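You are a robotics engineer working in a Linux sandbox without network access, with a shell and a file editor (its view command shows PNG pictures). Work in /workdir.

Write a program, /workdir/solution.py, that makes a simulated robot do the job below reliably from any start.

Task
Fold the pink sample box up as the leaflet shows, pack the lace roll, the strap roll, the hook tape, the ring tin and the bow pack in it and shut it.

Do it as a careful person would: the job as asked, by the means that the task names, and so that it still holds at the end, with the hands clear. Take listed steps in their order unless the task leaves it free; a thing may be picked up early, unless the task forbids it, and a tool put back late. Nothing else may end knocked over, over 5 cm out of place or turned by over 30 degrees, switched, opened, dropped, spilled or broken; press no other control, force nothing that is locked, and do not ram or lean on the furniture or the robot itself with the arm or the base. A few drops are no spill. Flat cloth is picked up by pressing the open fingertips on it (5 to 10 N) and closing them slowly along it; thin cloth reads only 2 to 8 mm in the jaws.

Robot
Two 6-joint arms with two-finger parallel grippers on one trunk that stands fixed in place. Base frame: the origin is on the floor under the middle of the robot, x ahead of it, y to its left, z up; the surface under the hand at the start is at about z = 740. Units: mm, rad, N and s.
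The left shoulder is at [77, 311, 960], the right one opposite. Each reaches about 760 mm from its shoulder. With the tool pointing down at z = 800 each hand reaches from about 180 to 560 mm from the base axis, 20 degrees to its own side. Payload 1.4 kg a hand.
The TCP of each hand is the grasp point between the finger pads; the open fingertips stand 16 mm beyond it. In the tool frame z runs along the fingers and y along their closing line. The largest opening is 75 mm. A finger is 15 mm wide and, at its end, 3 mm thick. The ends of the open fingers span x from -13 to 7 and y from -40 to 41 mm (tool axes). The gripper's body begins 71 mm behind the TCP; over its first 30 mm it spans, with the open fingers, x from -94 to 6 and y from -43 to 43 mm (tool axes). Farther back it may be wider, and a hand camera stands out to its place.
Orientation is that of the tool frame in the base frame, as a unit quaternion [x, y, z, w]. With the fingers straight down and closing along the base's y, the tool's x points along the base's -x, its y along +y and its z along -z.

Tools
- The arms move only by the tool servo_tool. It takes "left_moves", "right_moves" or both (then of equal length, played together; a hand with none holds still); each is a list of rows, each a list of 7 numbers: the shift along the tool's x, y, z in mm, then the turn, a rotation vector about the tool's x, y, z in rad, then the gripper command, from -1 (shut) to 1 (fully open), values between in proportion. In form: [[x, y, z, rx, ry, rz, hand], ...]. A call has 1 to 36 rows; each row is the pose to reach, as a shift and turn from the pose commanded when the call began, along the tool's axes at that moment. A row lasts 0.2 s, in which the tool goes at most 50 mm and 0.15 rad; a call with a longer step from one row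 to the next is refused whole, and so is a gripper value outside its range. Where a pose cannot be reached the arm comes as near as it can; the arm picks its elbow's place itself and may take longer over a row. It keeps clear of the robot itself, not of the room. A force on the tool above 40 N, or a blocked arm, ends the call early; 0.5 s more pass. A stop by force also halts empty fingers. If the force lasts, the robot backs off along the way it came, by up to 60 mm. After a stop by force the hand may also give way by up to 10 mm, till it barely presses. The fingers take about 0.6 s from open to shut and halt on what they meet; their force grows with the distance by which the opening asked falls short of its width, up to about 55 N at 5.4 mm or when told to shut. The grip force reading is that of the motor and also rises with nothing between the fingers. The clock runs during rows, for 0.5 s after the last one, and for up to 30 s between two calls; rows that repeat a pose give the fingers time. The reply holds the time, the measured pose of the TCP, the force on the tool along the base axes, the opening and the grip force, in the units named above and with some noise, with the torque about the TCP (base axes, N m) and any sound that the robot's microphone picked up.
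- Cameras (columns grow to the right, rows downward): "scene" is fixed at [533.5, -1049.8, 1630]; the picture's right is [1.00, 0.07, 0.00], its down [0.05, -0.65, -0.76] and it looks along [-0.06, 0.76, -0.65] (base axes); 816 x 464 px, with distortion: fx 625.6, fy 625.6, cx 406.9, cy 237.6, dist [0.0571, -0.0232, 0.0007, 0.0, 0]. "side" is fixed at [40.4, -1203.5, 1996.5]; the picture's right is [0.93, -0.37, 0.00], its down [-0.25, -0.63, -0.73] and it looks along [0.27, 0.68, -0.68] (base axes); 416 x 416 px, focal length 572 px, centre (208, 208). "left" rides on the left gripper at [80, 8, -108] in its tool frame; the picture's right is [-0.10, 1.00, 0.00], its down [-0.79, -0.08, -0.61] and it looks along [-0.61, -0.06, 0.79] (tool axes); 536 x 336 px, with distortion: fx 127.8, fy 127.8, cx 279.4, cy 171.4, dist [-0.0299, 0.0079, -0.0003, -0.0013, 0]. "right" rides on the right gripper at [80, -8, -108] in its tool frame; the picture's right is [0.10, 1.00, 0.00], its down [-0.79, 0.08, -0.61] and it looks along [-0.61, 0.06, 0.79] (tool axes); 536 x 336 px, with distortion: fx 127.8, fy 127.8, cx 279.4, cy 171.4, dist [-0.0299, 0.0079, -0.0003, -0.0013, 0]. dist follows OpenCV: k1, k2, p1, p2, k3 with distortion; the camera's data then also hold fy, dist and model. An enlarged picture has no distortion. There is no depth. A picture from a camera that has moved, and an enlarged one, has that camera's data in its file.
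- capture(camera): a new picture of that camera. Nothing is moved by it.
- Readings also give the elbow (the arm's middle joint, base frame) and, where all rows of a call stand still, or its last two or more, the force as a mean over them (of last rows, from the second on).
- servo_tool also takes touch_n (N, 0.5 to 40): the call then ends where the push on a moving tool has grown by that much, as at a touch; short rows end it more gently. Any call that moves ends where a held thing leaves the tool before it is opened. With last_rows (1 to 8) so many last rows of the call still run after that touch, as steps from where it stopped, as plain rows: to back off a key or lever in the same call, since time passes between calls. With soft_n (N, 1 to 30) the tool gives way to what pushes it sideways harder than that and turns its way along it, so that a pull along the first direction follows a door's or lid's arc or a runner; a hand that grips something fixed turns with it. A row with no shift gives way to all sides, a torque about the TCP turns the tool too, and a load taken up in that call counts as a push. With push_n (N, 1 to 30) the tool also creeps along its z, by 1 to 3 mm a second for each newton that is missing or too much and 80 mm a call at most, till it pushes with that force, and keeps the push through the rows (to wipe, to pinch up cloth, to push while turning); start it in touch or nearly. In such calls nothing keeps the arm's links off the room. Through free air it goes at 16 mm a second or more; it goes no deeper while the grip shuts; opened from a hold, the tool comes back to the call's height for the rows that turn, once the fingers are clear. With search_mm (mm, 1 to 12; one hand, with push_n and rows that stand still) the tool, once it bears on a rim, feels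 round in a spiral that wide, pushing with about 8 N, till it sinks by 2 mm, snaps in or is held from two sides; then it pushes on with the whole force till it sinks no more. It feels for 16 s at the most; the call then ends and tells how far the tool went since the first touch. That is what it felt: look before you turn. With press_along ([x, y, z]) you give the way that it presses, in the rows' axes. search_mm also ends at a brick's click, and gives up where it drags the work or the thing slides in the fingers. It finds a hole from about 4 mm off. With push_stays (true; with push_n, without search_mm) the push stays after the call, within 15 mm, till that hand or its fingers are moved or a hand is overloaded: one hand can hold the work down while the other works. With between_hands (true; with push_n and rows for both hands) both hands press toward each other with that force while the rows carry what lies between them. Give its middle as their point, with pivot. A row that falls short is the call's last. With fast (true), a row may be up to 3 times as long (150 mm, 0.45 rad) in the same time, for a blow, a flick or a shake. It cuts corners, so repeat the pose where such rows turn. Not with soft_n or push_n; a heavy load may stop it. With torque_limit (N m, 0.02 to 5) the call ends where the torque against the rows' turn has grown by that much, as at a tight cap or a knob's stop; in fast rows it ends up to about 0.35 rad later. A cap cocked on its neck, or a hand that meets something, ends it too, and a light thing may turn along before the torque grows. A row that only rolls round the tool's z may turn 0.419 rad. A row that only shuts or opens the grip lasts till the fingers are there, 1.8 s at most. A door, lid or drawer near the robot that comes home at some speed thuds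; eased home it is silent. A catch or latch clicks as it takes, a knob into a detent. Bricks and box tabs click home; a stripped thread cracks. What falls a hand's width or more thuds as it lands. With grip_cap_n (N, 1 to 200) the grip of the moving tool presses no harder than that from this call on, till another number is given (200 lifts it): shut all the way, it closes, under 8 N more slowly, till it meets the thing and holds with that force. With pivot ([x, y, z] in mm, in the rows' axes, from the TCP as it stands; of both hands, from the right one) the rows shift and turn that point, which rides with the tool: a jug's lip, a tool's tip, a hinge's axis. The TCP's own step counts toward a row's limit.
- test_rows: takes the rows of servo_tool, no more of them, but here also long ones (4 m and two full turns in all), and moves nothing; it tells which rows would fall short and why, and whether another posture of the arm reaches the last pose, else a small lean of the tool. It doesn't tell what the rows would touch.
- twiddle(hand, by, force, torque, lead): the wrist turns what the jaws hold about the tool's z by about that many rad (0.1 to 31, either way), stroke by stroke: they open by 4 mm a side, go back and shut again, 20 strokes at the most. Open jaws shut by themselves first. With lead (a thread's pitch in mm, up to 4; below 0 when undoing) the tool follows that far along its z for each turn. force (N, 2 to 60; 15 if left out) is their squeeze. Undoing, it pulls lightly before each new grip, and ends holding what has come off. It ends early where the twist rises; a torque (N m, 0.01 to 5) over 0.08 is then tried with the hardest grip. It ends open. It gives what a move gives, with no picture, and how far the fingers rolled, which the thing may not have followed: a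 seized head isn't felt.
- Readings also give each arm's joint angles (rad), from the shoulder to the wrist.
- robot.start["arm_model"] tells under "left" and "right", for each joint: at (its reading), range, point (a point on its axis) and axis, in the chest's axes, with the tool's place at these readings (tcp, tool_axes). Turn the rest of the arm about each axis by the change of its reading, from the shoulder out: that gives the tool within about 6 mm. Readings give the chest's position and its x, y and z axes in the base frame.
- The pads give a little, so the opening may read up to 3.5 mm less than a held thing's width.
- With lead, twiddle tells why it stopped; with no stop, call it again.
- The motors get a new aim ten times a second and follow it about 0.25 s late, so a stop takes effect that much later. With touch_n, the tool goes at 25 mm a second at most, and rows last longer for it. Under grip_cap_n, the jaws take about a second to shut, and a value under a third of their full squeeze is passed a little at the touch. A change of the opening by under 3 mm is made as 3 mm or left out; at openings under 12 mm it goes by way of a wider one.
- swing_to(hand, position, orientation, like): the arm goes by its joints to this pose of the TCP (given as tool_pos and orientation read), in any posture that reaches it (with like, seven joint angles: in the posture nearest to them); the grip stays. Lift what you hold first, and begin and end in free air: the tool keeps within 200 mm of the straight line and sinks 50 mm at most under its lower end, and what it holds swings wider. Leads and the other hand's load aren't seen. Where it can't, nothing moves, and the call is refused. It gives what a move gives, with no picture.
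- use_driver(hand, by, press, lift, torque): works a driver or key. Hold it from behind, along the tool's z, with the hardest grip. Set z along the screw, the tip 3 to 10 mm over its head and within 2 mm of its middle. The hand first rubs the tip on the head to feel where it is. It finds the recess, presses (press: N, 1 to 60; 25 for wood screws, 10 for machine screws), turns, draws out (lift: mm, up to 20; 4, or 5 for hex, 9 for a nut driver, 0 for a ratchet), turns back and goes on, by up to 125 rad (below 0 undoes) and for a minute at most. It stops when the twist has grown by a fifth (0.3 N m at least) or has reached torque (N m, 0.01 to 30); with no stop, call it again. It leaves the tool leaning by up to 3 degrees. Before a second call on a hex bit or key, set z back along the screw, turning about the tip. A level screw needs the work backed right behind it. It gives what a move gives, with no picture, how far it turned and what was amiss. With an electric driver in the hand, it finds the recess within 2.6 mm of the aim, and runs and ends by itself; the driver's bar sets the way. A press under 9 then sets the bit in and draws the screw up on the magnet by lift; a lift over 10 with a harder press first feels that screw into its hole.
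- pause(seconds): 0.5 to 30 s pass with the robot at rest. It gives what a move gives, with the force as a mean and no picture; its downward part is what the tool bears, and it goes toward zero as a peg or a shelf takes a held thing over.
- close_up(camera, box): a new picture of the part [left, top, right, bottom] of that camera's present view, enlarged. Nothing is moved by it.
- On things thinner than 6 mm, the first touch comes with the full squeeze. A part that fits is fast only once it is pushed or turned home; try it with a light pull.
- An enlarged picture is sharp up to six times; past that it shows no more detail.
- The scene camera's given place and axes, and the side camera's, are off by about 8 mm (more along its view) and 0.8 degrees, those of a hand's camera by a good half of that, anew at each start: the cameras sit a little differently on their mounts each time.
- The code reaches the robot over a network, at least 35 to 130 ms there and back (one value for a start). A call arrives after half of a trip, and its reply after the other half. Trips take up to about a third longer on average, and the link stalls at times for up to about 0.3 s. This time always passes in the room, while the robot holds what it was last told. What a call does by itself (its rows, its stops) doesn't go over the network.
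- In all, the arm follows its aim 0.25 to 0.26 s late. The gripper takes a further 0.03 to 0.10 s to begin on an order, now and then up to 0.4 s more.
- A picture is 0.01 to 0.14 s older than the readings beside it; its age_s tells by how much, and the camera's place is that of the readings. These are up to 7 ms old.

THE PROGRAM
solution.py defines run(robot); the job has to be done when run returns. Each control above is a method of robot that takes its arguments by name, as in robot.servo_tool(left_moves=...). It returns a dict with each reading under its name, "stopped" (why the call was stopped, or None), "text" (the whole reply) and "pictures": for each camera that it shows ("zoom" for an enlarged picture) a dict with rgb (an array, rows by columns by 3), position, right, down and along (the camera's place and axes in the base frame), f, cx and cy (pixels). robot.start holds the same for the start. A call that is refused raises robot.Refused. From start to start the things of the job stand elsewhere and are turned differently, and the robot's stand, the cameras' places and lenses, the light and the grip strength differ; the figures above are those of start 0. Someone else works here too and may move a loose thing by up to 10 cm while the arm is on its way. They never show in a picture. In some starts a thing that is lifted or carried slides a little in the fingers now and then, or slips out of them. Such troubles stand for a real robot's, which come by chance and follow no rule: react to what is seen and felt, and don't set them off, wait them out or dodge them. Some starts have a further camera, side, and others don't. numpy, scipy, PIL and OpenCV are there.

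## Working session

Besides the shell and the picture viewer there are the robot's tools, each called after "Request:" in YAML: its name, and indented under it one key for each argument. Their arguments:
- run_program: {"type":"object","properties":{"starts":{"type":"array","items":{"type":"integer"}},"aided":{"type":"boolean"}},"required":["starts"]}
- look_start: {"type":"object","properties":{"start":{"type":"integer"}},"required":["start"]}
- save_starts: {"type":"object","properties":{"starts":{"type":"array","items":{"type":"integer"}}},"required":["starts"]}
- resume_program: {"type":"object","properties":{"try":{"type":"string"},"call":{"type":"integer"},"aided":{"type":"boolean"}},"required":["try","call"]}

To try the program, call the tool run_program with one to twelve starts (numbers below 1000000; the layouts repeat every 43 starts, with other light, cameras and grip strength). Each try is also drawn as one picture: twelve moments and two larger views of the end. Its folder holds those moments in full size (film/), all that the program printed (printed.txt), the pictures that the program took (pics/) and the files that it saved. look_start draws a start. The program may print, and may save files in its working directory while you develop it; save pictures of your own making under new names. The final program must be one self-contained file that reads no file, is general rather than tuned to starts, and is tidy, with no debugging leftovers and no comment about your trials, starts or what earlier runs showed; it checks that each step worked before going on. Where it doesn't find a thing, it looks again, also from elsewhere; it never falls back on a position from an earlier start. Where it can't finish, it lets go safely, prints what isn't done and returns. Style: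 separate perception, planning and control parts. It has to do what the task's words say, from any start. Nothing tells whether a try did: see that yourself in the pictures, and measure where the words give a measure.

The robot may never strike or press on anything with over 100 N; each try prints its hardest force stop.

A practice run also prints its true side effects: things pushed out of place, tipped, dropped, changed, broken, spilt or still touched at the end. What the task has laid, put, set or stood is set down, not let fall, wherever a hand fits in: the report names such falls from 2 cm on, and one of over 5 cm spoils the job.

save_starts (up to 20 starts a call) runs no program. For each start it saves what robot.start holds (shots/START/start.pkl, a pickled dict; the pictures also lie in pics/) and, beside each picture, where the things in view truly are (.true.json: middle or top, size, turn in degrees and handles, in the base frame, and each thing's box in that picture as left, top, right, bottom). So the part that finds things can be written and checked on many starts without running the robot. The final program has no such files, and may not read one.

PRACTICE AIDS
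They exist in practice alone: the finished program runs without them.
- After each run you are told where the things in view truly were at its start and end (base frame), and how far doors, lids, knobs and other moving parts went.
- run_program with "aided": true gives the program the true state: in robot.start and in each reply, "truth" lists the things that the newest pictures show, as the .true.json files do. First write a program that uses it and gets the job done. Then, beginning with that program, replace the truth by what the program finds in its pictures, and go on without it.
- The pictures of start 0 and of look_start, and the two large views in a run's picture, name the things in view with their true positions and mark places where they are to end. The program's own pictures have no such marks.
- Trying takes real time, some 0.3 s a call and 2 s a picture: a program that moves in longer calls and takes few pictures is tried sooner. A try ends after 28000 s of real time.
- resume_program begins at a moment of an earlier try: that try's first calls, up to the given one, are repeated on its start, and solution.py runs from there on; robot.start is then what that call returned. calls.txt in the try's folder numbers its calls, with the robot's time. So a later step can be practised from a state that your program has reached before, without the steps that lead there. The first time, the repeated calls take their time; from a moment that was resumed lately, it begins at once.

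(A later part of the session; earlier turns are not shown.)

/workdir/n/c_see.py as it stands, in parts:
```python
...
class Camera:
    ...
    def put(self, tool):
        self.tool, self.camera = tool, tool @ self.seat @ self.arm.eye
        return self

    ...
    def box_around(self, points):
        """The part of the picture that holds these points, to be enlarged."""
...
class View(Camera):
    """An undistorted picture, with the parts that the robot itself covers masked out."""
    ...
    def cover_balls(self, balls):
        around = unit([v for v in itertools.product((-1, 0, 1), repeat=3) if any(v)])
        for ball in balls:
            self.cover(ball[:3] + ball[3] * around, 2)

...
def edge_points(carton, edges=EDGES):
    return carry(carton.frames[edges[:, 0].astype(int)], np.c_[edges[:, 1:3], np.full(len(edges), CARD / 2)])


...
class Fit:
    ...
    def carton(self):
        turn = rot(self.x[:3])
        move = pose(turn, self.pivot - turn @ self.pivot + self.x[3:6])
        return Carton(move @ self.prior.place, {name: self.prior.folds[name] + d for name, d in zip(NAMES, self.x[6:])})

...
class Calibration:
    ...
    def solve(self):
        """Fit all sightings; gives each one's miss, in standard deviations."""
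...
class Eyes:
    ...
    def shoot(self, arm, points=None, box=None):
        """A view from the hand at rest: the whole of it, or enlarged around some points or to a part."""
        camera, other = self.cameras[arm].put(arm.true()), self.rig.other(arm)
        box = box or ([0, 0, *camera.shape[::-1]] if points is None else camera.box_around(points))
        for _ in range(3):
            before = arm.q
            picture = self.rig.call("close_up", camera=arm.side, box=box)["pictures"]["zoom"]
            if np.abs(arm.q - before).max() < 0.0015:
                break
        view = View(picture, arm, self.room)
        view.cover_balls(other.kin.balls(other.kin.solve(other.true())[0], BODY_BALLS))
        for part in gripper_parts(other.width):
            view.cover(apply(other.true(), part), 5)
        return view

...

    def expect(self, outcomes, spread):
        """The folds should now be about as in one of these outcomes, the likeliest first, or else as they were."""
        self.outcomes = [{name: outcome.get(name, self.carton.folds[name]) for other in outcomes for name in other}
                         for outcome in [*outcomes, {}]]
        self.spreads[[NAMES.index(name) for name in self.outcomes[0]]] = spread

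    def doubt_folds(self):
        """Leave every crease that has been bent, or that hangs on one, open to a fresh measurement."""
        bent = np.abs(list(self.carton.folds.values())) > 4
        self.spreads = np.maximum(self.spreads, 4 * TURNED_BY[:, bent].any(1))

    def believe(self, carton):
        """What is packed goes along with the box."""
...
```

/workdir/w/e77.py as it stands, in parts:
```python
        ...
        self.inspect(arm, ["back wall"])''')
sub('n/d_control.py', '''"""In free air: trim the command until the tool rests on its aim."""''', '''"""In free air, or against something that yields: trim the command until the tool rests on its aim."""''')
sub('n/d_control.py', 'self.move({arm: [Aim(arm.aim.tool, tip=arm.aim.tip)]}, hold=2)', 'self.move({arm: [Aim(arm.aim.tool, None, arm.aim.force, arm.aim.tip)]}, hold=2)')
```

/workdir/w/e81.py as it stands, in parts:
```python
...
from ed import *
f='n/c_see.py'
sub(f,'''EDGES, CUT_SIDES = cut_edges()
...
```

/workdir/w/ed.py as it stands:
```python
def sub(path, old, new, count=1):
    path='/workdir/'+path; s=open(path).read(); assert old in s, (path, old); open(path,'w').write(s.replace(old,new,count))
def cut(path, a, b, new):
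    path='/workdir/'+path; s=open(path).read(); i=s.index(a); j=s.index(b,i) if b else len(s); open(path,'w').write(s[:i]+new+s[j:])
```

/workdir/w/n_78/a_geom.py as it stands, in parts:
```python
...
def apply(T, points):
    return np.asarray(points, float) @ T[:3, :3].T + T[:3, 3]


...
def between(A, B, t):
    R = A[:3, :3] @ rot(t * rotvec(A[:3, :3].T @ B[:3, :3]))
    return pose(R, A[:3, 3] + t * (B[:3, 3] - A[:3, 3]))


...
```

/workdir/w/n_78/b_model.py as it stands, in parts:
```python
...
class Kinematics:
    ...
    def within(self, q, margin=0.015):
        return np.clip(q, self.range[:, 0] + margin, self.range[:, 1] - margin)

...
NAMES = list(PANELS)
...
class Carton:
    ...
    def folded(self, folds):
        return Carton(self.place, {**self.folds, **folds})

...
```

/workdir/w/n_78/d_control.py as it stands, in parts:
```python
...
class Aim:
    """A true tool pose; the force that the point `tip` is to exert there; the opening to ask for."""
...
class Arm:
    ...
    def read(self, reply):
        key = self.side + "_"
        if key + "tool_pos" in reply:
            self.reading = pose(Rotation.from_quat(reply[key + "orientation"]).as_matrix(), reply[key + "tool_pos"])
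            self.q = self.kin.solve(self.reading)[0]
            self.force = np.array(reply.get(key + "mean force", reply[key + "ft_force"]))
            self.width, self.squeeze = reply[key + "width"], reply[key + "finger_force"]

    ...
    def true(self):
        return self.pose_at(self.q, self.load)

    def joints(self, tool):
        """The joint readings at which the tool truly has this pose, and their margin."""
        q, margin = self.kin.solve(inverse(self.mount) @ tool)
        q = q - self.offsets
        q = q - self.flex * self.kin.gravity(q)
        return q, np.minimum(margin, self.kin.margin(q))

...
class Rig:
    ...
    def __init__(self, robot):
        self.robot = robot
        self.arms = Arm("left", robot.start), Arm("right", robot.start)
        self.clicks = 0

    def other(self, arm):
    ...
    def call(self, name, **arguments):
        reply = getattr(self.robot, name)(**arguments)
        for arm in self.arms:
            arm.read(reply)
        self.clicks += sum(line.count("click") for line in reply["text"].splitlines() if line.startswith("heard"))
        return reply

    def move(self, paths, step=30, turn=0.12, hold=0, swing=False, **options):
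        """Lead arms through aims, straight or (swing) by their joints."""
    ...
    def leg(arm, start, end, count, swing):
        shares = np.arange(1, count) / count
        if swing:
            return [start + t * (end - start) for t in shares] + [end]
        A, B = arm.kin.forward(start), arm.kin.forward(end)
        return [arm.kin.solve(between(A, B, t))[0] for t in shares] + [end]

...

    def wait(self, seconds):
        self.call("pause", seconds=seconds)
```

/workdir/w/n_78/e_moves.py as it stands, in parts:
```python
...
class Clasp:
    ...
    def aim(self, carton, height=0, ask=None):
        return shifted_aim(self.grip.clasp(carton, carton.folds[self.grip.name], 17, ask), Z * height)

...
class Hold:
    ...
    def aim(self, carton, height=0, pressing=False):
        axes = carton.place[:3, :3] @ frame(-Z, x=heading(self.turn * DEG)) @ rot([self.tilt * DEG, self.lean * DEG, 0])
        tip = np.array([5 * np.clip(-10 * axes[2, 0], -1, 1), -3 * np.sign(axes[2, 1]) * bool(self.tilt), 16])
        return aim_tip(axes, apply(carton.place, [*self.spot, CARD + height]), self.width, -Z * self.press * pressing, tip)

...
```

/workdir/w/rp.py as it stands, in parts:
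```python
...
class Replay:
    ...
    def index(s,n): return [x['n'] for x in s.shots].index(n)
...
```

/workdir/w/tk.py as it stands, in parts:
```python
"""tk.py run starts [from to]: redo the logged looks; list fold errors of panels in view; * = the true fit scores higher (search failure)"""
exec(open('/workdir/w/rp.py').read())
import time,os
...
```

```bash
cd /workdir; cat runs/077_start8/log.txt | cut -c1-230 | head -50; echo; grep -n "shut_lid" runs/078_start4/log.txt | head; awk '/shut_lid/{f=1} f' runs/078_start4/log.txt | cut -c1-200 | head -40
```

```text
793/0s == state: shutting the lid
793/0s >> shut_lid LidPush(l name=back wall side=1 lean=8 along=25) Tuck(r name=front wall side=-1 lean=-8 along=30) cost 2.1
795/1417s  see r  0.97/160/0.01 (499 -31 17) fw=88 wt=84 iw=96 bw=43 lid=5 lf=67 rs=89 rfe=91 rbe=87 rlw=88 ls=89 lfe=93 lbe=87 llw=88 | err [1.  3.2 0.3] 0.2 lfe:+4 0.1s
800/1425s  see l  1.02/40/0.00 (500 -32 18)  | err [1.6 2.  0.2] 0.5 fw:-3 lfe:+2 0.1s
803/1432s NOTE ['taken']
804/1432s     l [ 29. 133.  74.] aim [126.  77.] w35/0 r [-26.   9.  51.] aim [ 6. 48.] w0/44 fw=91 wt=83 iw=96 bw=91 lid=46 lf=65 rs=89 rbe=90 rlw=89 ls=89 lfe=91 lbe=88 box=(499, -35, 18)
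806/1435s     l [ 30. 161.  49.] aim [158.  52.] w36/2 r [-26.   9.  51.] aim [ 6. 48.] w0/44 fw=90 lid=58 lf=66
808/1440s     l [ 30. 161.  47.] aim [158.  52.] w35/0 r [-28.  74. 127.] aim [ 73. 131.] w70/0 bw=90 lid=62 llw=88
810/1441s     l [ 30. 161.  47.] aim [158.  52.] w35/0 r [-28.  73. 132.] aim [ 73. 131.] w70/0 lbe=90
812/1442s     l [ 30. 161.  47.] aim [158.  52.] w35/0 r [-28.  73. 130.] aim [ 73. 131.] w70/0 
814/1444s     l [ 30. 161.  47.] aim [158.  52.] w35/0 r [-29.  73. 130.] aim [ 73. 131.] w70/0 
815/1444s  see r  0.92/56/0.02 (500 -34 17) bw=90 lid=64 | err [2.1 0.  0.3] 0.3 lid:+2 rbe:-3 lbe:-3 0.2s
817/1446s     l [ 30. 161.  47.] aim [158.  52.] w35/0 r [-27.  50.  99.] aim [48. 95.] w70/0 fw=89 lid=66 lfe=90
819/1447s     l [ 30. 161.  47.] aim [158.  52.] w35/0 r [-28.  49.  97.] aim [48. 95.] w48/0 lid=67
821/1449s     l [ 30. 161.  47.] aim [158.  52.] w35/0 r [-28.  47.  97.] aim [48. 95.] w41/0 lid=68 lf=78
823/1451s     l [ 30. 161.  47.] aim [158.  52.] w35/0 r [-28.  47.  94.] aim [48. 95.] w41/0 lid=69 lf=79
825/1453s     l [ 30. 162.  47.] aim [158.  52.] w35/0 r [-28.  44.  93.] aim [47. 93.] w34/1 lid=71 lf=96
827/1454s     l [ 30. 162.  47.] aim [158.  52.] w35/0 r [-27.  45.  93.] aim [47. 93.] w34/1 lid=72 lf=98
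829/1455s     l [ 30. 162.  47.] aim [158.  52.] w35/0 r [-28.  45.  92.] aim [47. 93.] w34/1 
831/1456s     l [ 30. 162.  47.] aim [158.  52.] w35/0 r [-28.  45.  91.] aim [47. 93.] w34/1 lid=73
833/1458s     l [ 30. 162.  47.] aim [158.  52.] w35/0 r [-28.  42.  81.] aim [43. 83.] w34/1 lid=78
835/1459s     l [ 30. 162.  47.] aim [158.  52.] w35/0 r [-28.  42.  82.] aim [43. 83.] w34/1 bw=89 lid=77
837/1461s     l [ 30. 162.  47.] aim [158.  52.] w35/0 r [-28.  40.  69.] aim [40. 72.] w34/1 lid=83
839/1462s     l [ 30. 162.  47.] aim [158.  52.] w35/0 r [-28.  40.  69.] aim [40. 72.] w34/1 lf=97
841/1464s     l [ 30. 163.  47.] aim [158.  52.] w35/0 r [-28.  40.  74.] aim [40. 72.] w34/1 lid=82 lf=95
843/1465s     l [ 30. 163.  47.] aim [158.  52.] w35/0 r [-28.  40.  73.] aim [40. 72.] w34/0 
845/1468s     l [ 30. 163.  47.] aim [158.  52.] w35/0 r [-30.  44.  70.] aim [40. 72.] w40/0 lf=94
847/1470s     l [ 30. 162.  47.] aim [158.  52.] w35/0 r [-31.  44.  66.] aim [40. 70.] w60/1 lid=83
849/1472s     l [ 30. 161.  47.] aim [158.  52.] w35/0 r [-32.  38.  45.] aim [38. 57.] w60/0 bw=90 lid=92 lf=88
851/1475s     l [ 30. 161.  47.] aim [158.  52.] w35/0 r [-31.  39.  46.] aim [38. 46.] w60/2 
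853/1478s     l [ 30. 161.  47.] aim [158.  52.] w35/0 r [-29.  38.  46.] aim [38. 48.] w60/0 
855/1480s     l [ 28. 160.  63.] aim [158.  64.] w35/0 r [-29.  38.  46.] aim [38. 48.] w60/0 
857/1481s     l [-12. 171. 142.] aim [170. 142.] w35/0 r [-29.  38.  46.] aim [38. 48.] w60/0 
861/1487s  see r  0.88/53/0.02 (500 -32 17) lid=90 lf=90 | err [ 2.1  2.  -0. ] 0.0 fw:-2 lid:-2 lf:+2 rbe:-2 lfe:+4 lbe:-2 0.8s
866/1497s  see r  1.01/61/0.00 (500 -31 17)  | err [1.5 2.8 0.2] 0.0 fw:-2 lid:-2 lf:+2 lfe:+4 0.1s
867/1497s end l [-95. 588. 214.] aim [590. 214.] w75/0 r [-44. -97. 137.] aim [-97. 139.] w75/0 
869/1518s later l [-96. 589. 214.] aim [590. 214.] w75/0 r [-44. -97. 138.] aim [-97. 139.] w75/0 
869/1518s FINISHED stop
869/1518s == state: shutting the lid

247:980/1887s >> shut_lid LidPush(r name=back wall side=-1 lean=0 along=-25) Tuck(l name=front wall side=1 lean=0 along=-30) cost 1.4
980/1887s >> shut_lid LidPush(r name=back wall side=-1 lean=0 along=-25) Tuck(l name=front wall side=1 lean=0 along=-30) cost 1.4
982/1892s  see l  0.97/153/0.00 (492 79 169) rlw=89 | err [ 2.7  0.3 -0.9] 0.0 fw:+2 wt:+2 iw:+4 rfe:+2 lfe:+2 0.1s
987/1900s  see r  0.99/44/0.01 (492 79 168)  | err [2.2 0.8 0.2] -0.4 wt:+2 iw:+4 0.0s
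994/1917s  see l  0.94/67/0.02 (492 78 169) bw=92 lid=78 | err [2.1 0.1 0. ] -0.1 wt:+2 iw:+4 bw:+2 lid:-5 lf:+5 rbe:-2 lbe:-6 0.1s
994/1917s TROUBLE the lid has not come over
994/1917s        991 r tip [-23.  83.  49.] aim [-25.  75.  52.] F [-0.  4. 12.] ask 36 w 36.0/1
994/1917s        992 l tip [ 29. -10. 130.] aim [ 30. -10. 131.] F [ 5. -1. -1.] ask 70 w 70.4/0
994/1917s        993 l tip [ 30. -11. 131.] aim [ 30. -10. 131.] F [-1.  0.  0.] ask 70 w 70.4/0
1003/1932s  see l BAD 0.46/37/0.55 (494 67 165) bw=85 rlw=86 | err [-14.4 -57.8  -0.1] 2.1 wt:+2 iw:+4 lid:+18 lf:+7 rfe:+2 rlw:-3 lfe:+2 1.9s
1004/1932s  see l  0.84/53/0.20 (508 113 162) lid=84 lf=56 rlw=94 | err [ -0.8 -11.8   0.1] -1.0 fw:+2 wt:+2 iw:+4 lid:+24 rfe:+2 rlw:+5 lfe:+2 1.9s
1007/1945s  see r BAD 0.60/26/0.38 (493 102 169) bw=89 rs=82 | err [-13.2 -30.    0. ] 8.5 bw:+39 lid:+35 rs:-8 rlw:+5 0.2s
1008/1945s  see r BAD 1.01/43/0.33 (517 258 169) rs=95 | err [ 10.1 126.2   0. ] 8.4 bw:+42 lid:+35 rs:+5 rlw:+5 lbe:-2 0.1s
1017/1956s  see l  0.86/39/0.05 (502 130 160)  | err [-4.1 -1.3 -0.1] -0.6 wt:+2 iw:+4 lid:+38 lf:+2 rlw:+5 0.0s
1017/1956s  see r BAD 0.98/17/0.09 (503 130 160)  | err [-3.4 -2.  -0. ] -0.5 wt:+2 iw:+4 lid:+38 lf:+2 rlw:+5 0.2s
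1017/1956s  things 
1019/1961s FINISHED
1019/1961s == state: shutting the lid
```

```bash
cd /workdir; sed -n 135,276p n/b_model.py
```

```text
def make_panels():
    """The blank. Its x points to the right side wall and its y from the front strip to the lid."""
    def band(half, near, far, far_half=None):
        far_half = far_half or half
        return [(-half, near), (half, near), (far_half, far), (-far_half, far)]

    def mirrored(sign, corners):
        return [(sign * x, y) for x, y in corners]

    panels = {"base": Panel(None, Y, 0, band(101.5, -81.6, 81.6)),
              "front wall": Panel("base", -Y, 81.6, band(103.3, -81.6, -126.8)),
              "wall top": Panel("front wall", -Y, 126.8, band(98.8, -126.8, -133.3)),
              "inner wall": Panel("wall top", -Y, 133.3, band(98.8, -133.3, -176.5, 95.9)),
              "back wall": Panel("base", Y, 81.6, band(102.5, 81.6, 126.7)),
              "lid": Panel("back wall", Y, 126.7, band(98, 126.7, 279.6)),
              "lid flap": Panel("lid", Y, 279.6, band(92.4, 279.6, 316.3, 80.6))}
    for name, s in (("right", 1), ("left", -1)):
        panels[name + " side"] = Panel("base", s * X, 101.5, mirrored(
            s, [(101.5, -78.5), (146.5, -78.5), (146.5, 78.5), (101.5, 78.5)]))
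        panels[name + " front ear"] = Panel(name + " side", -Y, 78.3, mirrored(
            s, [(104.3, -78.5), (104.3, -137.1), (134.5, -137.1), (144.6, -116.9), (144.6, -78.5)]))
        panels[name + " back ear"] = Panel(name + " side", Y, 78.3, mirrored(
            s, [(104.3, 78.5), (144.6, 78.5), (144.6, 110.4), (134.6, 130.5), (104.3, 130.5)]))
        panels[name + " lid wing"] = Panel("lid", s * X, 97, mirrored(
            s, [(98, 132), (111, 138.1), (119.9, 148), (127.2, 159.6), (134.1, 173.4), (134.2, 258.5), (98, 272.8)]))
    return panels


PANELS = make_panels()
NAMES = list(PANELS)
# The panels' outlines as half planes (n, d), the same number for each.
OUTLINES = np.array([np.resize(np.c_[p.normals, p.offsets], (7, 3)) for p in PANELS.values()])


def outside(points):
    """How far points (..., panel, point, 2) lie outside their panels' outlines."""
    return np.max(OUTLINES[..., :2] @ np.swapaxes(points, -1, -2) - OUTLINES[..., 2:], -2)


@functools.lru_cache(512)
def folded_frames(angles):
    frames = []
    for panel, angle in zip(PANELS.values(), angles):
        parent = np.eye(4) if panel.parent is None else frames[NAMES.index(panel.parent)]
        frames.append(parent @ about(panel.axis, panel.crease, angle * DEG))
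    return np.array(frames)


class Carton:
    """Where the box lies and how far each crease is folded."""

    def __init__(self, place, folds=None):
        self.place = place
        self.folds = {name: 0.0 for name in PANELS}
        self.folds.update(folds or {})

    def folded(self, folds):
        return Carton(self.place, {**self.folds, **folds})

    def placed(self, place):
        return Carton(place, self.folds)

    def frames(self):
        """For each panel, the pose that takes its flat coordinates to the base frame."""
        return self.place @ folded_frames(tuple(self.folds.values()))

    def frame(self, name):
        return self.frames[NAMES.index(name)]

    def corners(self, name):
        corners = PANELS[name].corners
        return apply(self.frame(name), np.c_[corners, np.full(len(corners), CARD / 2)])


def card_gaps(frames, balls):
    """Distances (..., panel, ball) from balls to the panels."""
    local = (balls[..., None, :, :3] - frames[..., None, :3, 3]) @ frames[..., :3, :3]
    return np.hypot(np.maximum(outside(local[..., :2]), 0), local[..., 2] - CARD / 2) - balls[..., None, :, 3] - CARD / 2


class Thing:
    """Something to pack: a drum or a block that stands on the table."""

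    def __init__(self, name, size, is_round):
        self.name, self.size, self.is_round = name, np.array(size, float), is_round
        self.height = self.size[2]
        self.radius = self.size[0] / 2 if is_round else length(self.size[:2]) / 2
        self.place = None           # the middle of its underside
        self.seen = self.packed = False

    def corners(self, place=None):
        """Points whose convex hull it is."""
        turns = np.arange(0, 360, 15)
        outline = np.c_[cosd(turns), sind(turns)] if self.is_round else np.array([(1, 1), (-1, 1), (-1, -1), (1, -1)])
        points = [(*point, z) for z in (0, self.height) for point in outline * self.size[:2] / 2]
        return apply(self.place if place is None else place, points)

    def gaps(self, balls, place=None):
        local = np.abs(apply(inverse(self.place if place is None else place), balls[..., :3]) - Z * self.height / 2)
        if self.is_round:
            beside = np.maximum(length(local[..., :2]) - self.radius, 0)
        else:
            beside = length(np.maximum(local[..., :2] - self.size[:2] / 2, 0))
        return np.hypot(beside, np.maximum(local[..., 2] - self.height / 2, 0)) - balls[..., 3]


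class Room:
    """The table, the leaflet that leans on its stand at the back, and the things to pack."""

    LEAFLET_LEAN = 0.2

    def __init__(self):
        self.height = 740.0
        # Until they have been seen, the bounds of the free space are taken to be tight.
        self.near_edge, self.ends = 0.0, (0.0, 0.0)
        self.leaflet_foot, self.leaflet_span = 560.0, (-400.0, 400.0)
        self.things = [Thing("lace roll", (54, 54, 24), True), Thing("strap roll", (52, 52, 18), True),
                       Thing("hook tape", (48, 48, 28), True), Thing("ring tin", (47, 47, 20), True),
                       Thing("bow pack", (60, 40, 22), False)]

    @property
    def loose_things(self):
        return [thing for thing in self.things if not thing.packed]

    def leaflet_gaps(self, balls):
        before = self.leaflet_foot + self.LEAFLET_LEAN * (balls[..., 2] - self.height) - balls[..., 0]
        beside = np.maximum(self.leaflet_span[0] - balls[..., 1], balls[..., 1] - self.leaflet_span[1])
        return np.maximum(before, beside) - balls[..., 3]

    def has_room_for(self, carton):
        """Whether the box can be there at all, unlike its likenesses on the leaflet."""
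        return carton.place[0, 3] > self.near_edge - 10 and self.leaflet_gaps(np.pad(carton.corners("base"), ((0, 0), (0, 1)))).min() > -30

    def shelf_gaps(self, balls):
        """Past the table's ends there may be furniture."""
        return np.minimum(balls[..., 1] - self.ends[0] + 120, self.ends[1] + 20 - balls[..., 1]) - balls[..., 3]

    def thing_gaps(self, balls, spare=()):
        gaps = [thing.gaps(balls) for thing in self.things if thing.place is not None and thing not in spare]
        return np.min(gaps + [np.full(balls.shape[:-1], np.inf)], 0)
```

```bash
cd /workdir; cat w/ed.py; cat > w/e82.py <<'EOF'
import sys; sys.path.insert(0, '/workdir/w')
from ed import sub, cut
# ---- control
D = 'n/d_control.py'
sub(D, "        self.clicks = 0\n", "        self.clicks, self.restless = 0, False\n")
sub(D, """        reply = getattr(self.robot, name)(**arguments)
        for arm in self.arms:
            arm.read(reply)
""", """        reply, before = getattr(self.robot, name)(**arguments), np.array([arm.q for arm in self.arms])
        for arm in self.arms:
            arm.read(reply)
        self.restless = np.abs([arm.q for arm in self.arms] - before).max() > 0.008
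""")
sub(D, "return [arm.kin.solve(between(A, B, t))[0] for t in shares] + [end]", "return [arm.kin.within(arm.kin.solve(between(A, B, t))[0], 0.006) for t in shares] + [end]")
sub(D, """    def wait(self, seconds):
        self.call("pause", seconds=seconds)
""", """    def unload(self, arm):
        \"\"\"Take the force off a tool, wherever it has got to.\"\"\"
        arm.bias[:] = 0
        self.move({arm: [Aim(arm.true(), tip=arm.aim.tip)]}, step=14, hold=1)

    def wait(self, seconds):
        self.call("pause", seconds=seconds)

    def come_to_rest(self):
        for _ in range(4):
            if self.restless:
                self.wait(0.6)
""")
sub(D, """    def joints(self, tool):""", """    def tip(self):
        \"\"\"Where the point that was aimed last truly is.\"\"\"
        return apply(self.true(), self.aim.tip)

    def joints(self, tool):""")
# ---- seeing
C = 'n/c_see.py'
cut(C, "        camera, other = self.cameras[arm].put(arm.true()), self.rig.other(arm)", "        view.cover_balls(other.kin", """        self.rig.come_to_rest()
        camera, other = self.cameras[arm].put(arm.true()), self.rig.other(arm)
        box = box or ([0, 0, *camera.shape[::-1]] if points is None else camera.box_around(points))
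        view = View(self.rig.call("close_up", camera=arm.side, box=box)["pictures"]["zoom"], arm, self.room)
""")
cut(C, "    def expect(self, outcomes, spread):", "    def doubt_folds(self):", '''    def expect(self, outcomes, spread):
        """The folds should now be about as in one of these outcomes, the likeliest first."""
        self.outcomes = [{name: outcome.get(name, self.carton.folds[name]) for other in outcomes for name in other} for outcome in outcomes]
        self.spreads[[NAMES.index(name) for name in self.outcomes[0]]] = spread
        self.carton = self.carton.folded(self.outcomes[0])

    def obstacles(self):
        """The box as it is likeliest to be, as it is least likely, and at its tallest."""
        cartons = [self.carton.folded(outcome) for outcome in self.outcomes]
        return list(dict.fromkeys([cartons[0], cartons[-1], max(cartons, key=lambda carton: edge_points(carton)[:, 2].max())]))

''')
EOF
python3 w/e82.py; sed -n 21,72p n/c_see.py; grep -n "expect(\|outcomes" n/*.py w/mock.py w/tk.py | cut -c1-170
```

```text
def sub(path, old, new, count=1):
    path='/workdir/'+path; s=open(path).read(); assert old in s, (path, old); open(path,'w').write(s.replace(old,new,count))
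def cut(path, a, b, new):
    path='/workdir/'+path; s=open(path).read(); i=s.index(a); j=s.index(b,i) if b else len(s); open(path,'w').write(s[:i]+new+s[j:])
class Camera:
    """A hand's camera, for one of its pictures and at the arm's readings of that time."""

    def __init__(self, picture, arm):
        self.arm, self.q, self.shape = arm, arm.q, picture["rgb"].shape[:2]
        self.f, self.centre = picture["f"], np.array([picture["cx"], picture["cy"]])
        axes = Rotation.from_matrix(np.stack([picture[key] for key in ("right", "down", "along")], 1)).as_matrix()
        self.seat = inverse(arm.reading) @ pose(axes, picture["position"])
        self.put(arm.pose_at(arm.q))

    def put(self, tool):
        self.tool, self.camera = tool, tool @ self.seat @ self.arm.eye
        return self

    def project(self, points):
        """Pixels and depths."""
        local = apply(inverse(self.camera), points)
        return self.f * local[..., :2] / np.maximum(local[..., 2:], 1) + self.centre, local[..., 2]

    def rays(self, pixels):
        flat = (pixels - self.centre) / self.f
        return np.concatenate([flat, np.ones_like(flat[..., :1])], -1) @ self.camera[:3, :3].T

    def in_clear_field(self, points):
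        """Which points show in the part of the picture that the gripper leaves free."""
        pixels, depths = self.project(points)
        aside, down = np.moveaxis((pixels - self.centre) / self.f, -1, 0)
        return (depths > 40) & (np.abs(aside) < 1.7) & (down > -1.25) & (down < np.where(np.abs(aside) > 0.75, 0.5, -0.05))

    def box_around(self, points):
        """The part of the picture that holds these points, to be enlarged."""
        size = np.array(self.shape[::-1])
        pixels = np.clip(self.project(points)[0], 0, size * [1, 0.75])
        middle, half = (pixels.max(0) + pixels.min(0)) / 2, (pixels.max(0) - pixels.min(0)) / 2 + 25
        half = size * np.clip(np.max(half / size), 0.22, 0.42)
        middle = np.clip(middle, half, size - half)
        return [int(v) for v in (*(middle - half), *(middle + half))]


class View(Camera):
    """An undistorted picture, with the parts that the robot itself covers masked out."""

    def __init__(self, picture, arm, room):
        super().__init__(picture, arm)
        self.table = room.near_edge - 100, room.leaflet_foot        # in x: where nothing but the box is pink
        self.rgb = cv2.GaussianBlur(picture["rgb"].astype(np.float32), (0, 0), 0.7)
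        self.free = np.ones(self.shape, np.uint8)
        for part in gripper_parts(arm.width):
            self.cover(apply(self.tool, part), 0.045 * self.f)
        self.renew()

    def renew(self):
n/c_see.py:556:        self.outcomes = [{}]
n/c_see.py:591:    def expect(self, outcomes, spread):
n/c_see.py:592:        """The folds should now be about as in one of these outcomes, the likeliest first."""
n/c_see.py:593:        self.outcomes = [{name: outcome.get(name, self.carton.folds[name]) for other in outcomes for name in other} for outcome in outcomes]
n/c_see.py:594:        self.spreads[[NAMES.index(name) for name in self.outcomes[0]]] = spread
n/c_see.py:595:        self.carton = self.carton.folded(self.outcomes[0])
n/c_see.py:599:        cartons = [self.carton.folded(outcome) for outcome in self.outcomes]
n/c_see.py:622:                    for outcome in self.outcomes for rounds in ((Fit.NEAR, Fit.NEAR), (Fit.WIDE, Fit.MIDDLE, Fit.NEAR))]
n/c_see.py:634:            self.spreads, self.outcomes = np.hypot(np.sqrt(np.diag(fit.covariance)[6:]), np.where(touched, 1.2, 0.3)), [{}]
n/f_skills.py:127:        self.eyes.expect([{grip.name: rest + more} for more in (22, 0, 36, 50)], 8)
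n/f_skills.py:164:        self.eyes.expect([{grip.name: angle} for angle in (86, 72)], 8)
n/f_skills.py:197:        self.eyes.expect([{name: rest - less} for less in (10, 0, 22)], 8)
n/f_skills.py:238:        self.eyes.expect([{roll.name: angle, side: carton.folds[side]} for angle in (85, 65, 45)], [8, 3])
n/f_skills.py:251:        self.eyes.expect([dict(zip(roll.PANELS, angles))
n/f_skills.py:267:        self.eyes.expect([dict(zip(roll.PANELS + ("left side", "right side"), angles))
n/f_skills.py:301:        self.eyes.expect([{"back wall": angle, "lid": angle / 6} for angle in (15, 6, 24)], [5, 3])
n/f_skills.py:321:        self.eyes.expect(LidPush.RESTS, [6, 8])
n/f_skills.py:333:        self.eyes.expect([{"back wall": 90, "lid": lid} for lid in (62, 54, 70)], [2, 4])
n/f_skills.py:348:        self.eyes.expect([{"back wall": 90, "lid": lid, "lid flap": 90} for lid in (90, 80)] + LidPush.RESTS, [4, 5, 6])
n/g_job.py:15:        self.outcomes = [result, *mishaps]
n/g_job.py:89:    def recover(self, outcomes=()):
n/g_job.py:90:        """Let go, and find out how things stand; the folds may be as in one of some outcomes."""
n/g_job.py:92:        if any(outcomes):
n/g_job.py:93:            self.eyes.expect(self.eyes.outcomes[:-1] + outcomes, 6)
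n/g_job.py:96:                    self.skills.inspect(arm, [name for outcome in outcomes for name in outcome])
n/g_job.py:166:                    self.recover(step.outcomes)
w/mock.py:35:        e.carton=e.carton.folded(e.outcomes[0]); e.outcomes=[{}]; ns['LOG']['looks']=ns['LOG'].get('looks',0)+1; return e.carton
w/tk.py:14:                e.outcomes=[{k:(fix[k] if k in fix and abs(a-e.carton.folds[k])<0.01 else a) for k,a in o.items()} for o in e.outcomes]
```

```bash
cd /workdir; cat w/mock.py; sed -n 260,342p n/c_see.py
```

```text
"""Kinematic mock: eyes are stubbed, folds take the expected result. mock.py start"""
import sys,pickle,json,numpy as np,glob,time
from scipy.spatial.transform import Rotation as Rot
def load(extra=''):
    ns={}; exec(compile(''.join(open(f).read() for f in sorted(glob.glob('/workdir/n/*.py')))+open('/workdir/w/practice.py').read()+extra,'sol','exec'),ns); ns['LOG']['offline']=True; return ns
def truth(n):
    th={}
    for f in glob.glob('/workdir/shots/%d/pics/*.true.json'%n):
        for t in json.load(open(f))['things']: th[t['name']]=t
    return th
class Mock:
    class Refused(Exception): pass
    def __init__(s,n):
        s.start=pickle.load(open('/workdir/shots/%d/start.pkl'%n,'rb')); s.r={k:v for k,v in s.start.items() if k not in('pictures','arm_model','truth')}; s.r['time_s']=0; s.shut=3
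    def servo_tool(s,**k):
        for side in ('left','right'):
            rows=k.get(side+'_moves')
            if not rows: continue
            assert len(rows)<=36; a=np.array([[0]*7]+rows); assert abs(a[:,6]).max()<=1
            assert np.linalg.norm(np.diff(a[:,:3],axis=0),axis=1).max()<=50,'step'
            assert (Rot.from_rotvec(a[:-1,3:6]).inv()*Rot.from_rotvec(a[1:,3:6])).magnitude().max()<=0.15,'turn'
            R=Rot.from_quat(s.r[side+'_orientation']); r=rows[-1]
            s.r[side+'_tool_pos']=list(np.array(s.r[side+'_tool_pos'])+R.apply(r[:3])); R=R*Rot.from_rotvec(r[3:6]); s.r[side+'_orientation']=list(R.as_quat())
            s.r[side+'_width']=max((r[6]+1)*37.5,s.shut); n=len(rows)
        s.r['time_s']+=0.2*n+0.7
        return dict(s.r,stopped=None,text='time_s')
    def pause(s,seconds): s.r['time_s']+=seconds; return dict(s.r,stopped=None,text='time_s')
def setup(n,ns,edge=None):
    m=Mock(n); job=ns['Job'](m); ns['LOG']['job']=job; th=truth(n); b=th['pink sample box']; level=ns['level']; e=job.eyes
    e.carton=ns['Carton'](level(*b['centre'][:2],740,b['yaw']*np.pi/180))
    for t in job.room.things: t.place=level(*th[t.name]['centre'][:2],740,th[t.name]['yaw']*np.pi/180)
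    try: vars(job.room).update(json.load(open('/workdir/w/rooms.json'))[str(n)])
    except Exception: job.room.near_edge=edge or 260; job.room.leaflet_foot=job.room.near_edge+400; job.room.leaflet_span=(-150,250); job.room.ends=(-520,640)
    def look(arm,drift=3):
        e.carton=e.carton.folded(e.outcomes[0]); e.outcomes=[{}]; ns['LOG']['looks']=ns['LOG'].get('looks',0)+1; return e.carton
    job.skills.look=look; job.skills.refind=lambda *a:None; job.take_stock=lambda:None
    old=job.skills.transfer
    def transfer(pick,put):
        m.shut=pick.span; old(pick,put); m.shut=3
    job.skills.transfer=transfer
    old2=job.skills.lock_front
    def lock(*a):
        m.shut=10; old2(*a); m.shut=3
    job.skills.lock_front=lock
    return m,job
if __name__=='__main__':
    ns=load(); m,job=setup(int(sys.argv[1]),ns); t=time.time()
    try: job.fold_and_pack()
    finally: pickle.dump(ns['LOG']['states'],open('/workdir/w/mocks/%s.pkl'%sys.argv[1],'wb'))
    print('cpu',time.time()-t,'calls',ns['LOG']['n'],'looks',ns['LOG']['looks'])
class Fit:
    """The carton fitted to a view. `doubt` holds the prior's spreads: turn about `pivot`, shift, folds."""

    WIDE, MIDDLE, NEAR, FINE = (16, 12, 9), (8, 6, 4), (4, 3, 2), (2, 1.5, 1.2)       # rounds of search, in pixels

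    def __init__(self, view, prior, doubt, pivot, rounds=(WIDE, MIDDLE, NEAR), start=None):
        self.view, self.prior, self.doubt, self.pivot = view, prior, doubt, pivot
        self.x = np.zeros(len(doubt)) if start is None else start
        self.covariance, self.support, self.misfit = np.diag(doubt ** 2), np.zeros(len(NAMES)), np.zeros(len(NAMES))
        self.share, self.stray, self.score = 0.0, 1.0, -np.inf
        self.refine(rounds)

    @property
    def carton(self):
        turn = rot(self.x[:3])
        move = pose(turn, self.pivot - turn @ self.pivot + self.x[3:6])
        return Carton(move @ self.prior.place, {name: self.prior.folds[name] + d for name, d in zip(NAMES, self.x[6:])})

    def refine(self, rounds=(NEAR, FINE)):
        """The folds' prior has long tails, for any panel may have been knocked."""
        for spreads in rounds:
            matches = EdgeMatches(self.view, self.carton, self.pivot + self.x[3:6], int(2 * spreads[0]) + 2)
            if matches.count < 8:
                return self
            change, firmness = np.zeros(len(self.x)), self.doubt ** -2
            for spread in np.repeat(spreads, 2):
                sure, offsets = matches.assign(change, spread)
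                weighted = matches.slopes.T * sure / (1.5 + 0.5 * spread) ** 2
                firmness[6:] = 5 / (4 * self.doubt ** 2 + (self.x + change) ** 2)[6:]
                self.covariance = np.linalg.inv(weighted @ matches.slopes + np.diag(firmness))
                change = self.covariance @ (weighted @ offsets - firmness * self.x)
            self.x = self.x + change
        sure, squares = matches.assign(change, 1.5)[0] * matches.judged, (self.x / self.doubt) ** 2
        self.share = sure.sum() / matches.count / 0.85
        self.support = np.bincount(matches.panels, sure, len(NAMES))
        self.misfit = np.bincount(matches.panels, matches.judged, len(NAMES)) - self.support / 0.85
        surprise = 0.5 * squares[:6].sum() + 2.5 * np.log1p(squares[6:] / 4).sum()
        self.score = sure.sum() - 0.3 * matches.count - 0.1 * self.stray_pixels() - surprise
        return self

    def tried_at(self, index, angles):
        """The best fit that comes of trying one fold at other angles."""
        starts = np.tile(self.x, (len(angles), 1))
        starts[:, 6 + index] = angles - self.prior.folds[NAMES[index]]
        trials = [Fit(self.view, self.prior, self.doubt, self.pivot, (self.MIDDLE, self.NEAR), start) for start in starts]
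        return max(max(trials, key=lambda fit: fit.score).refine(), self, key=lambda fit: fit.score + 0.5 * (fit is self))

    def searched(self):
        """The best fit that comes of trying the doubtful folds near by, and the ill-fitting ones everywhere."""
        best, bent = self, np.abs(list(self.prior.folds.values())) > 4
        for index in np.flatnonzero(self.doubt[6:] > 3.5):
            best = best.tried_at(index, best.carton.folds[NAMES[index]] + np.array([-8, 8]))
        open_folds = TURNED_BY[:, bent].any(1) | (self.doubt[6:] > 1)
        tried = ~open_folds
        for _ in range(5):
            misfits = (best.misfit @ TURNED_BY + 40 * best.stray) * ~tried
            index = misfits.argmax()
            if misfits[index] < 4:
                break
            tried[index] = True
            best = best.tried_at(index, np.arange(0, 115, 5 if NAMES[index] in ("back wall", "lid") else 11))
        return best

    def stray_pixels(self):
        """How many cells of a coarse grid are pink in the model but not in the picture, or pink on the table where it should be bare."""
        view, (rows, columns) = self.view, self.view.free.shape
        pixels = np.stack(np.meshgrid(np.arange(2, columns, 6), np.arange(2, rows, 6)), -1)
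        rays, eye = view.rays(pixels), view.camera[:3, 3]
        pink = cast_rays(self.carton, eye, rays)[1]
        ahead = eye[0] + rays[..., 0] * (self.prior.place[2, 3] - eye[2]) / np.minimum(rays[..., 2], -1e-3)
        judged = (pink > 0) | (ahead > view.table[0]) & (ahead < view.table[1])
        self.stray = np.sum(judged & (np.abs(view.sample(view.pink, pixels) - pink) > 0.7)) / max(150, pink.sum())
        return self.stray * max(150, pink.sum())

    @property
    def good(self):
        return self.share > 0.5 and self.support.sum() > 18 and self.stray < 0.2

    @property
    def clean(self):
        return self.good and self.share > 0.78 and self.stray < 0.08
```

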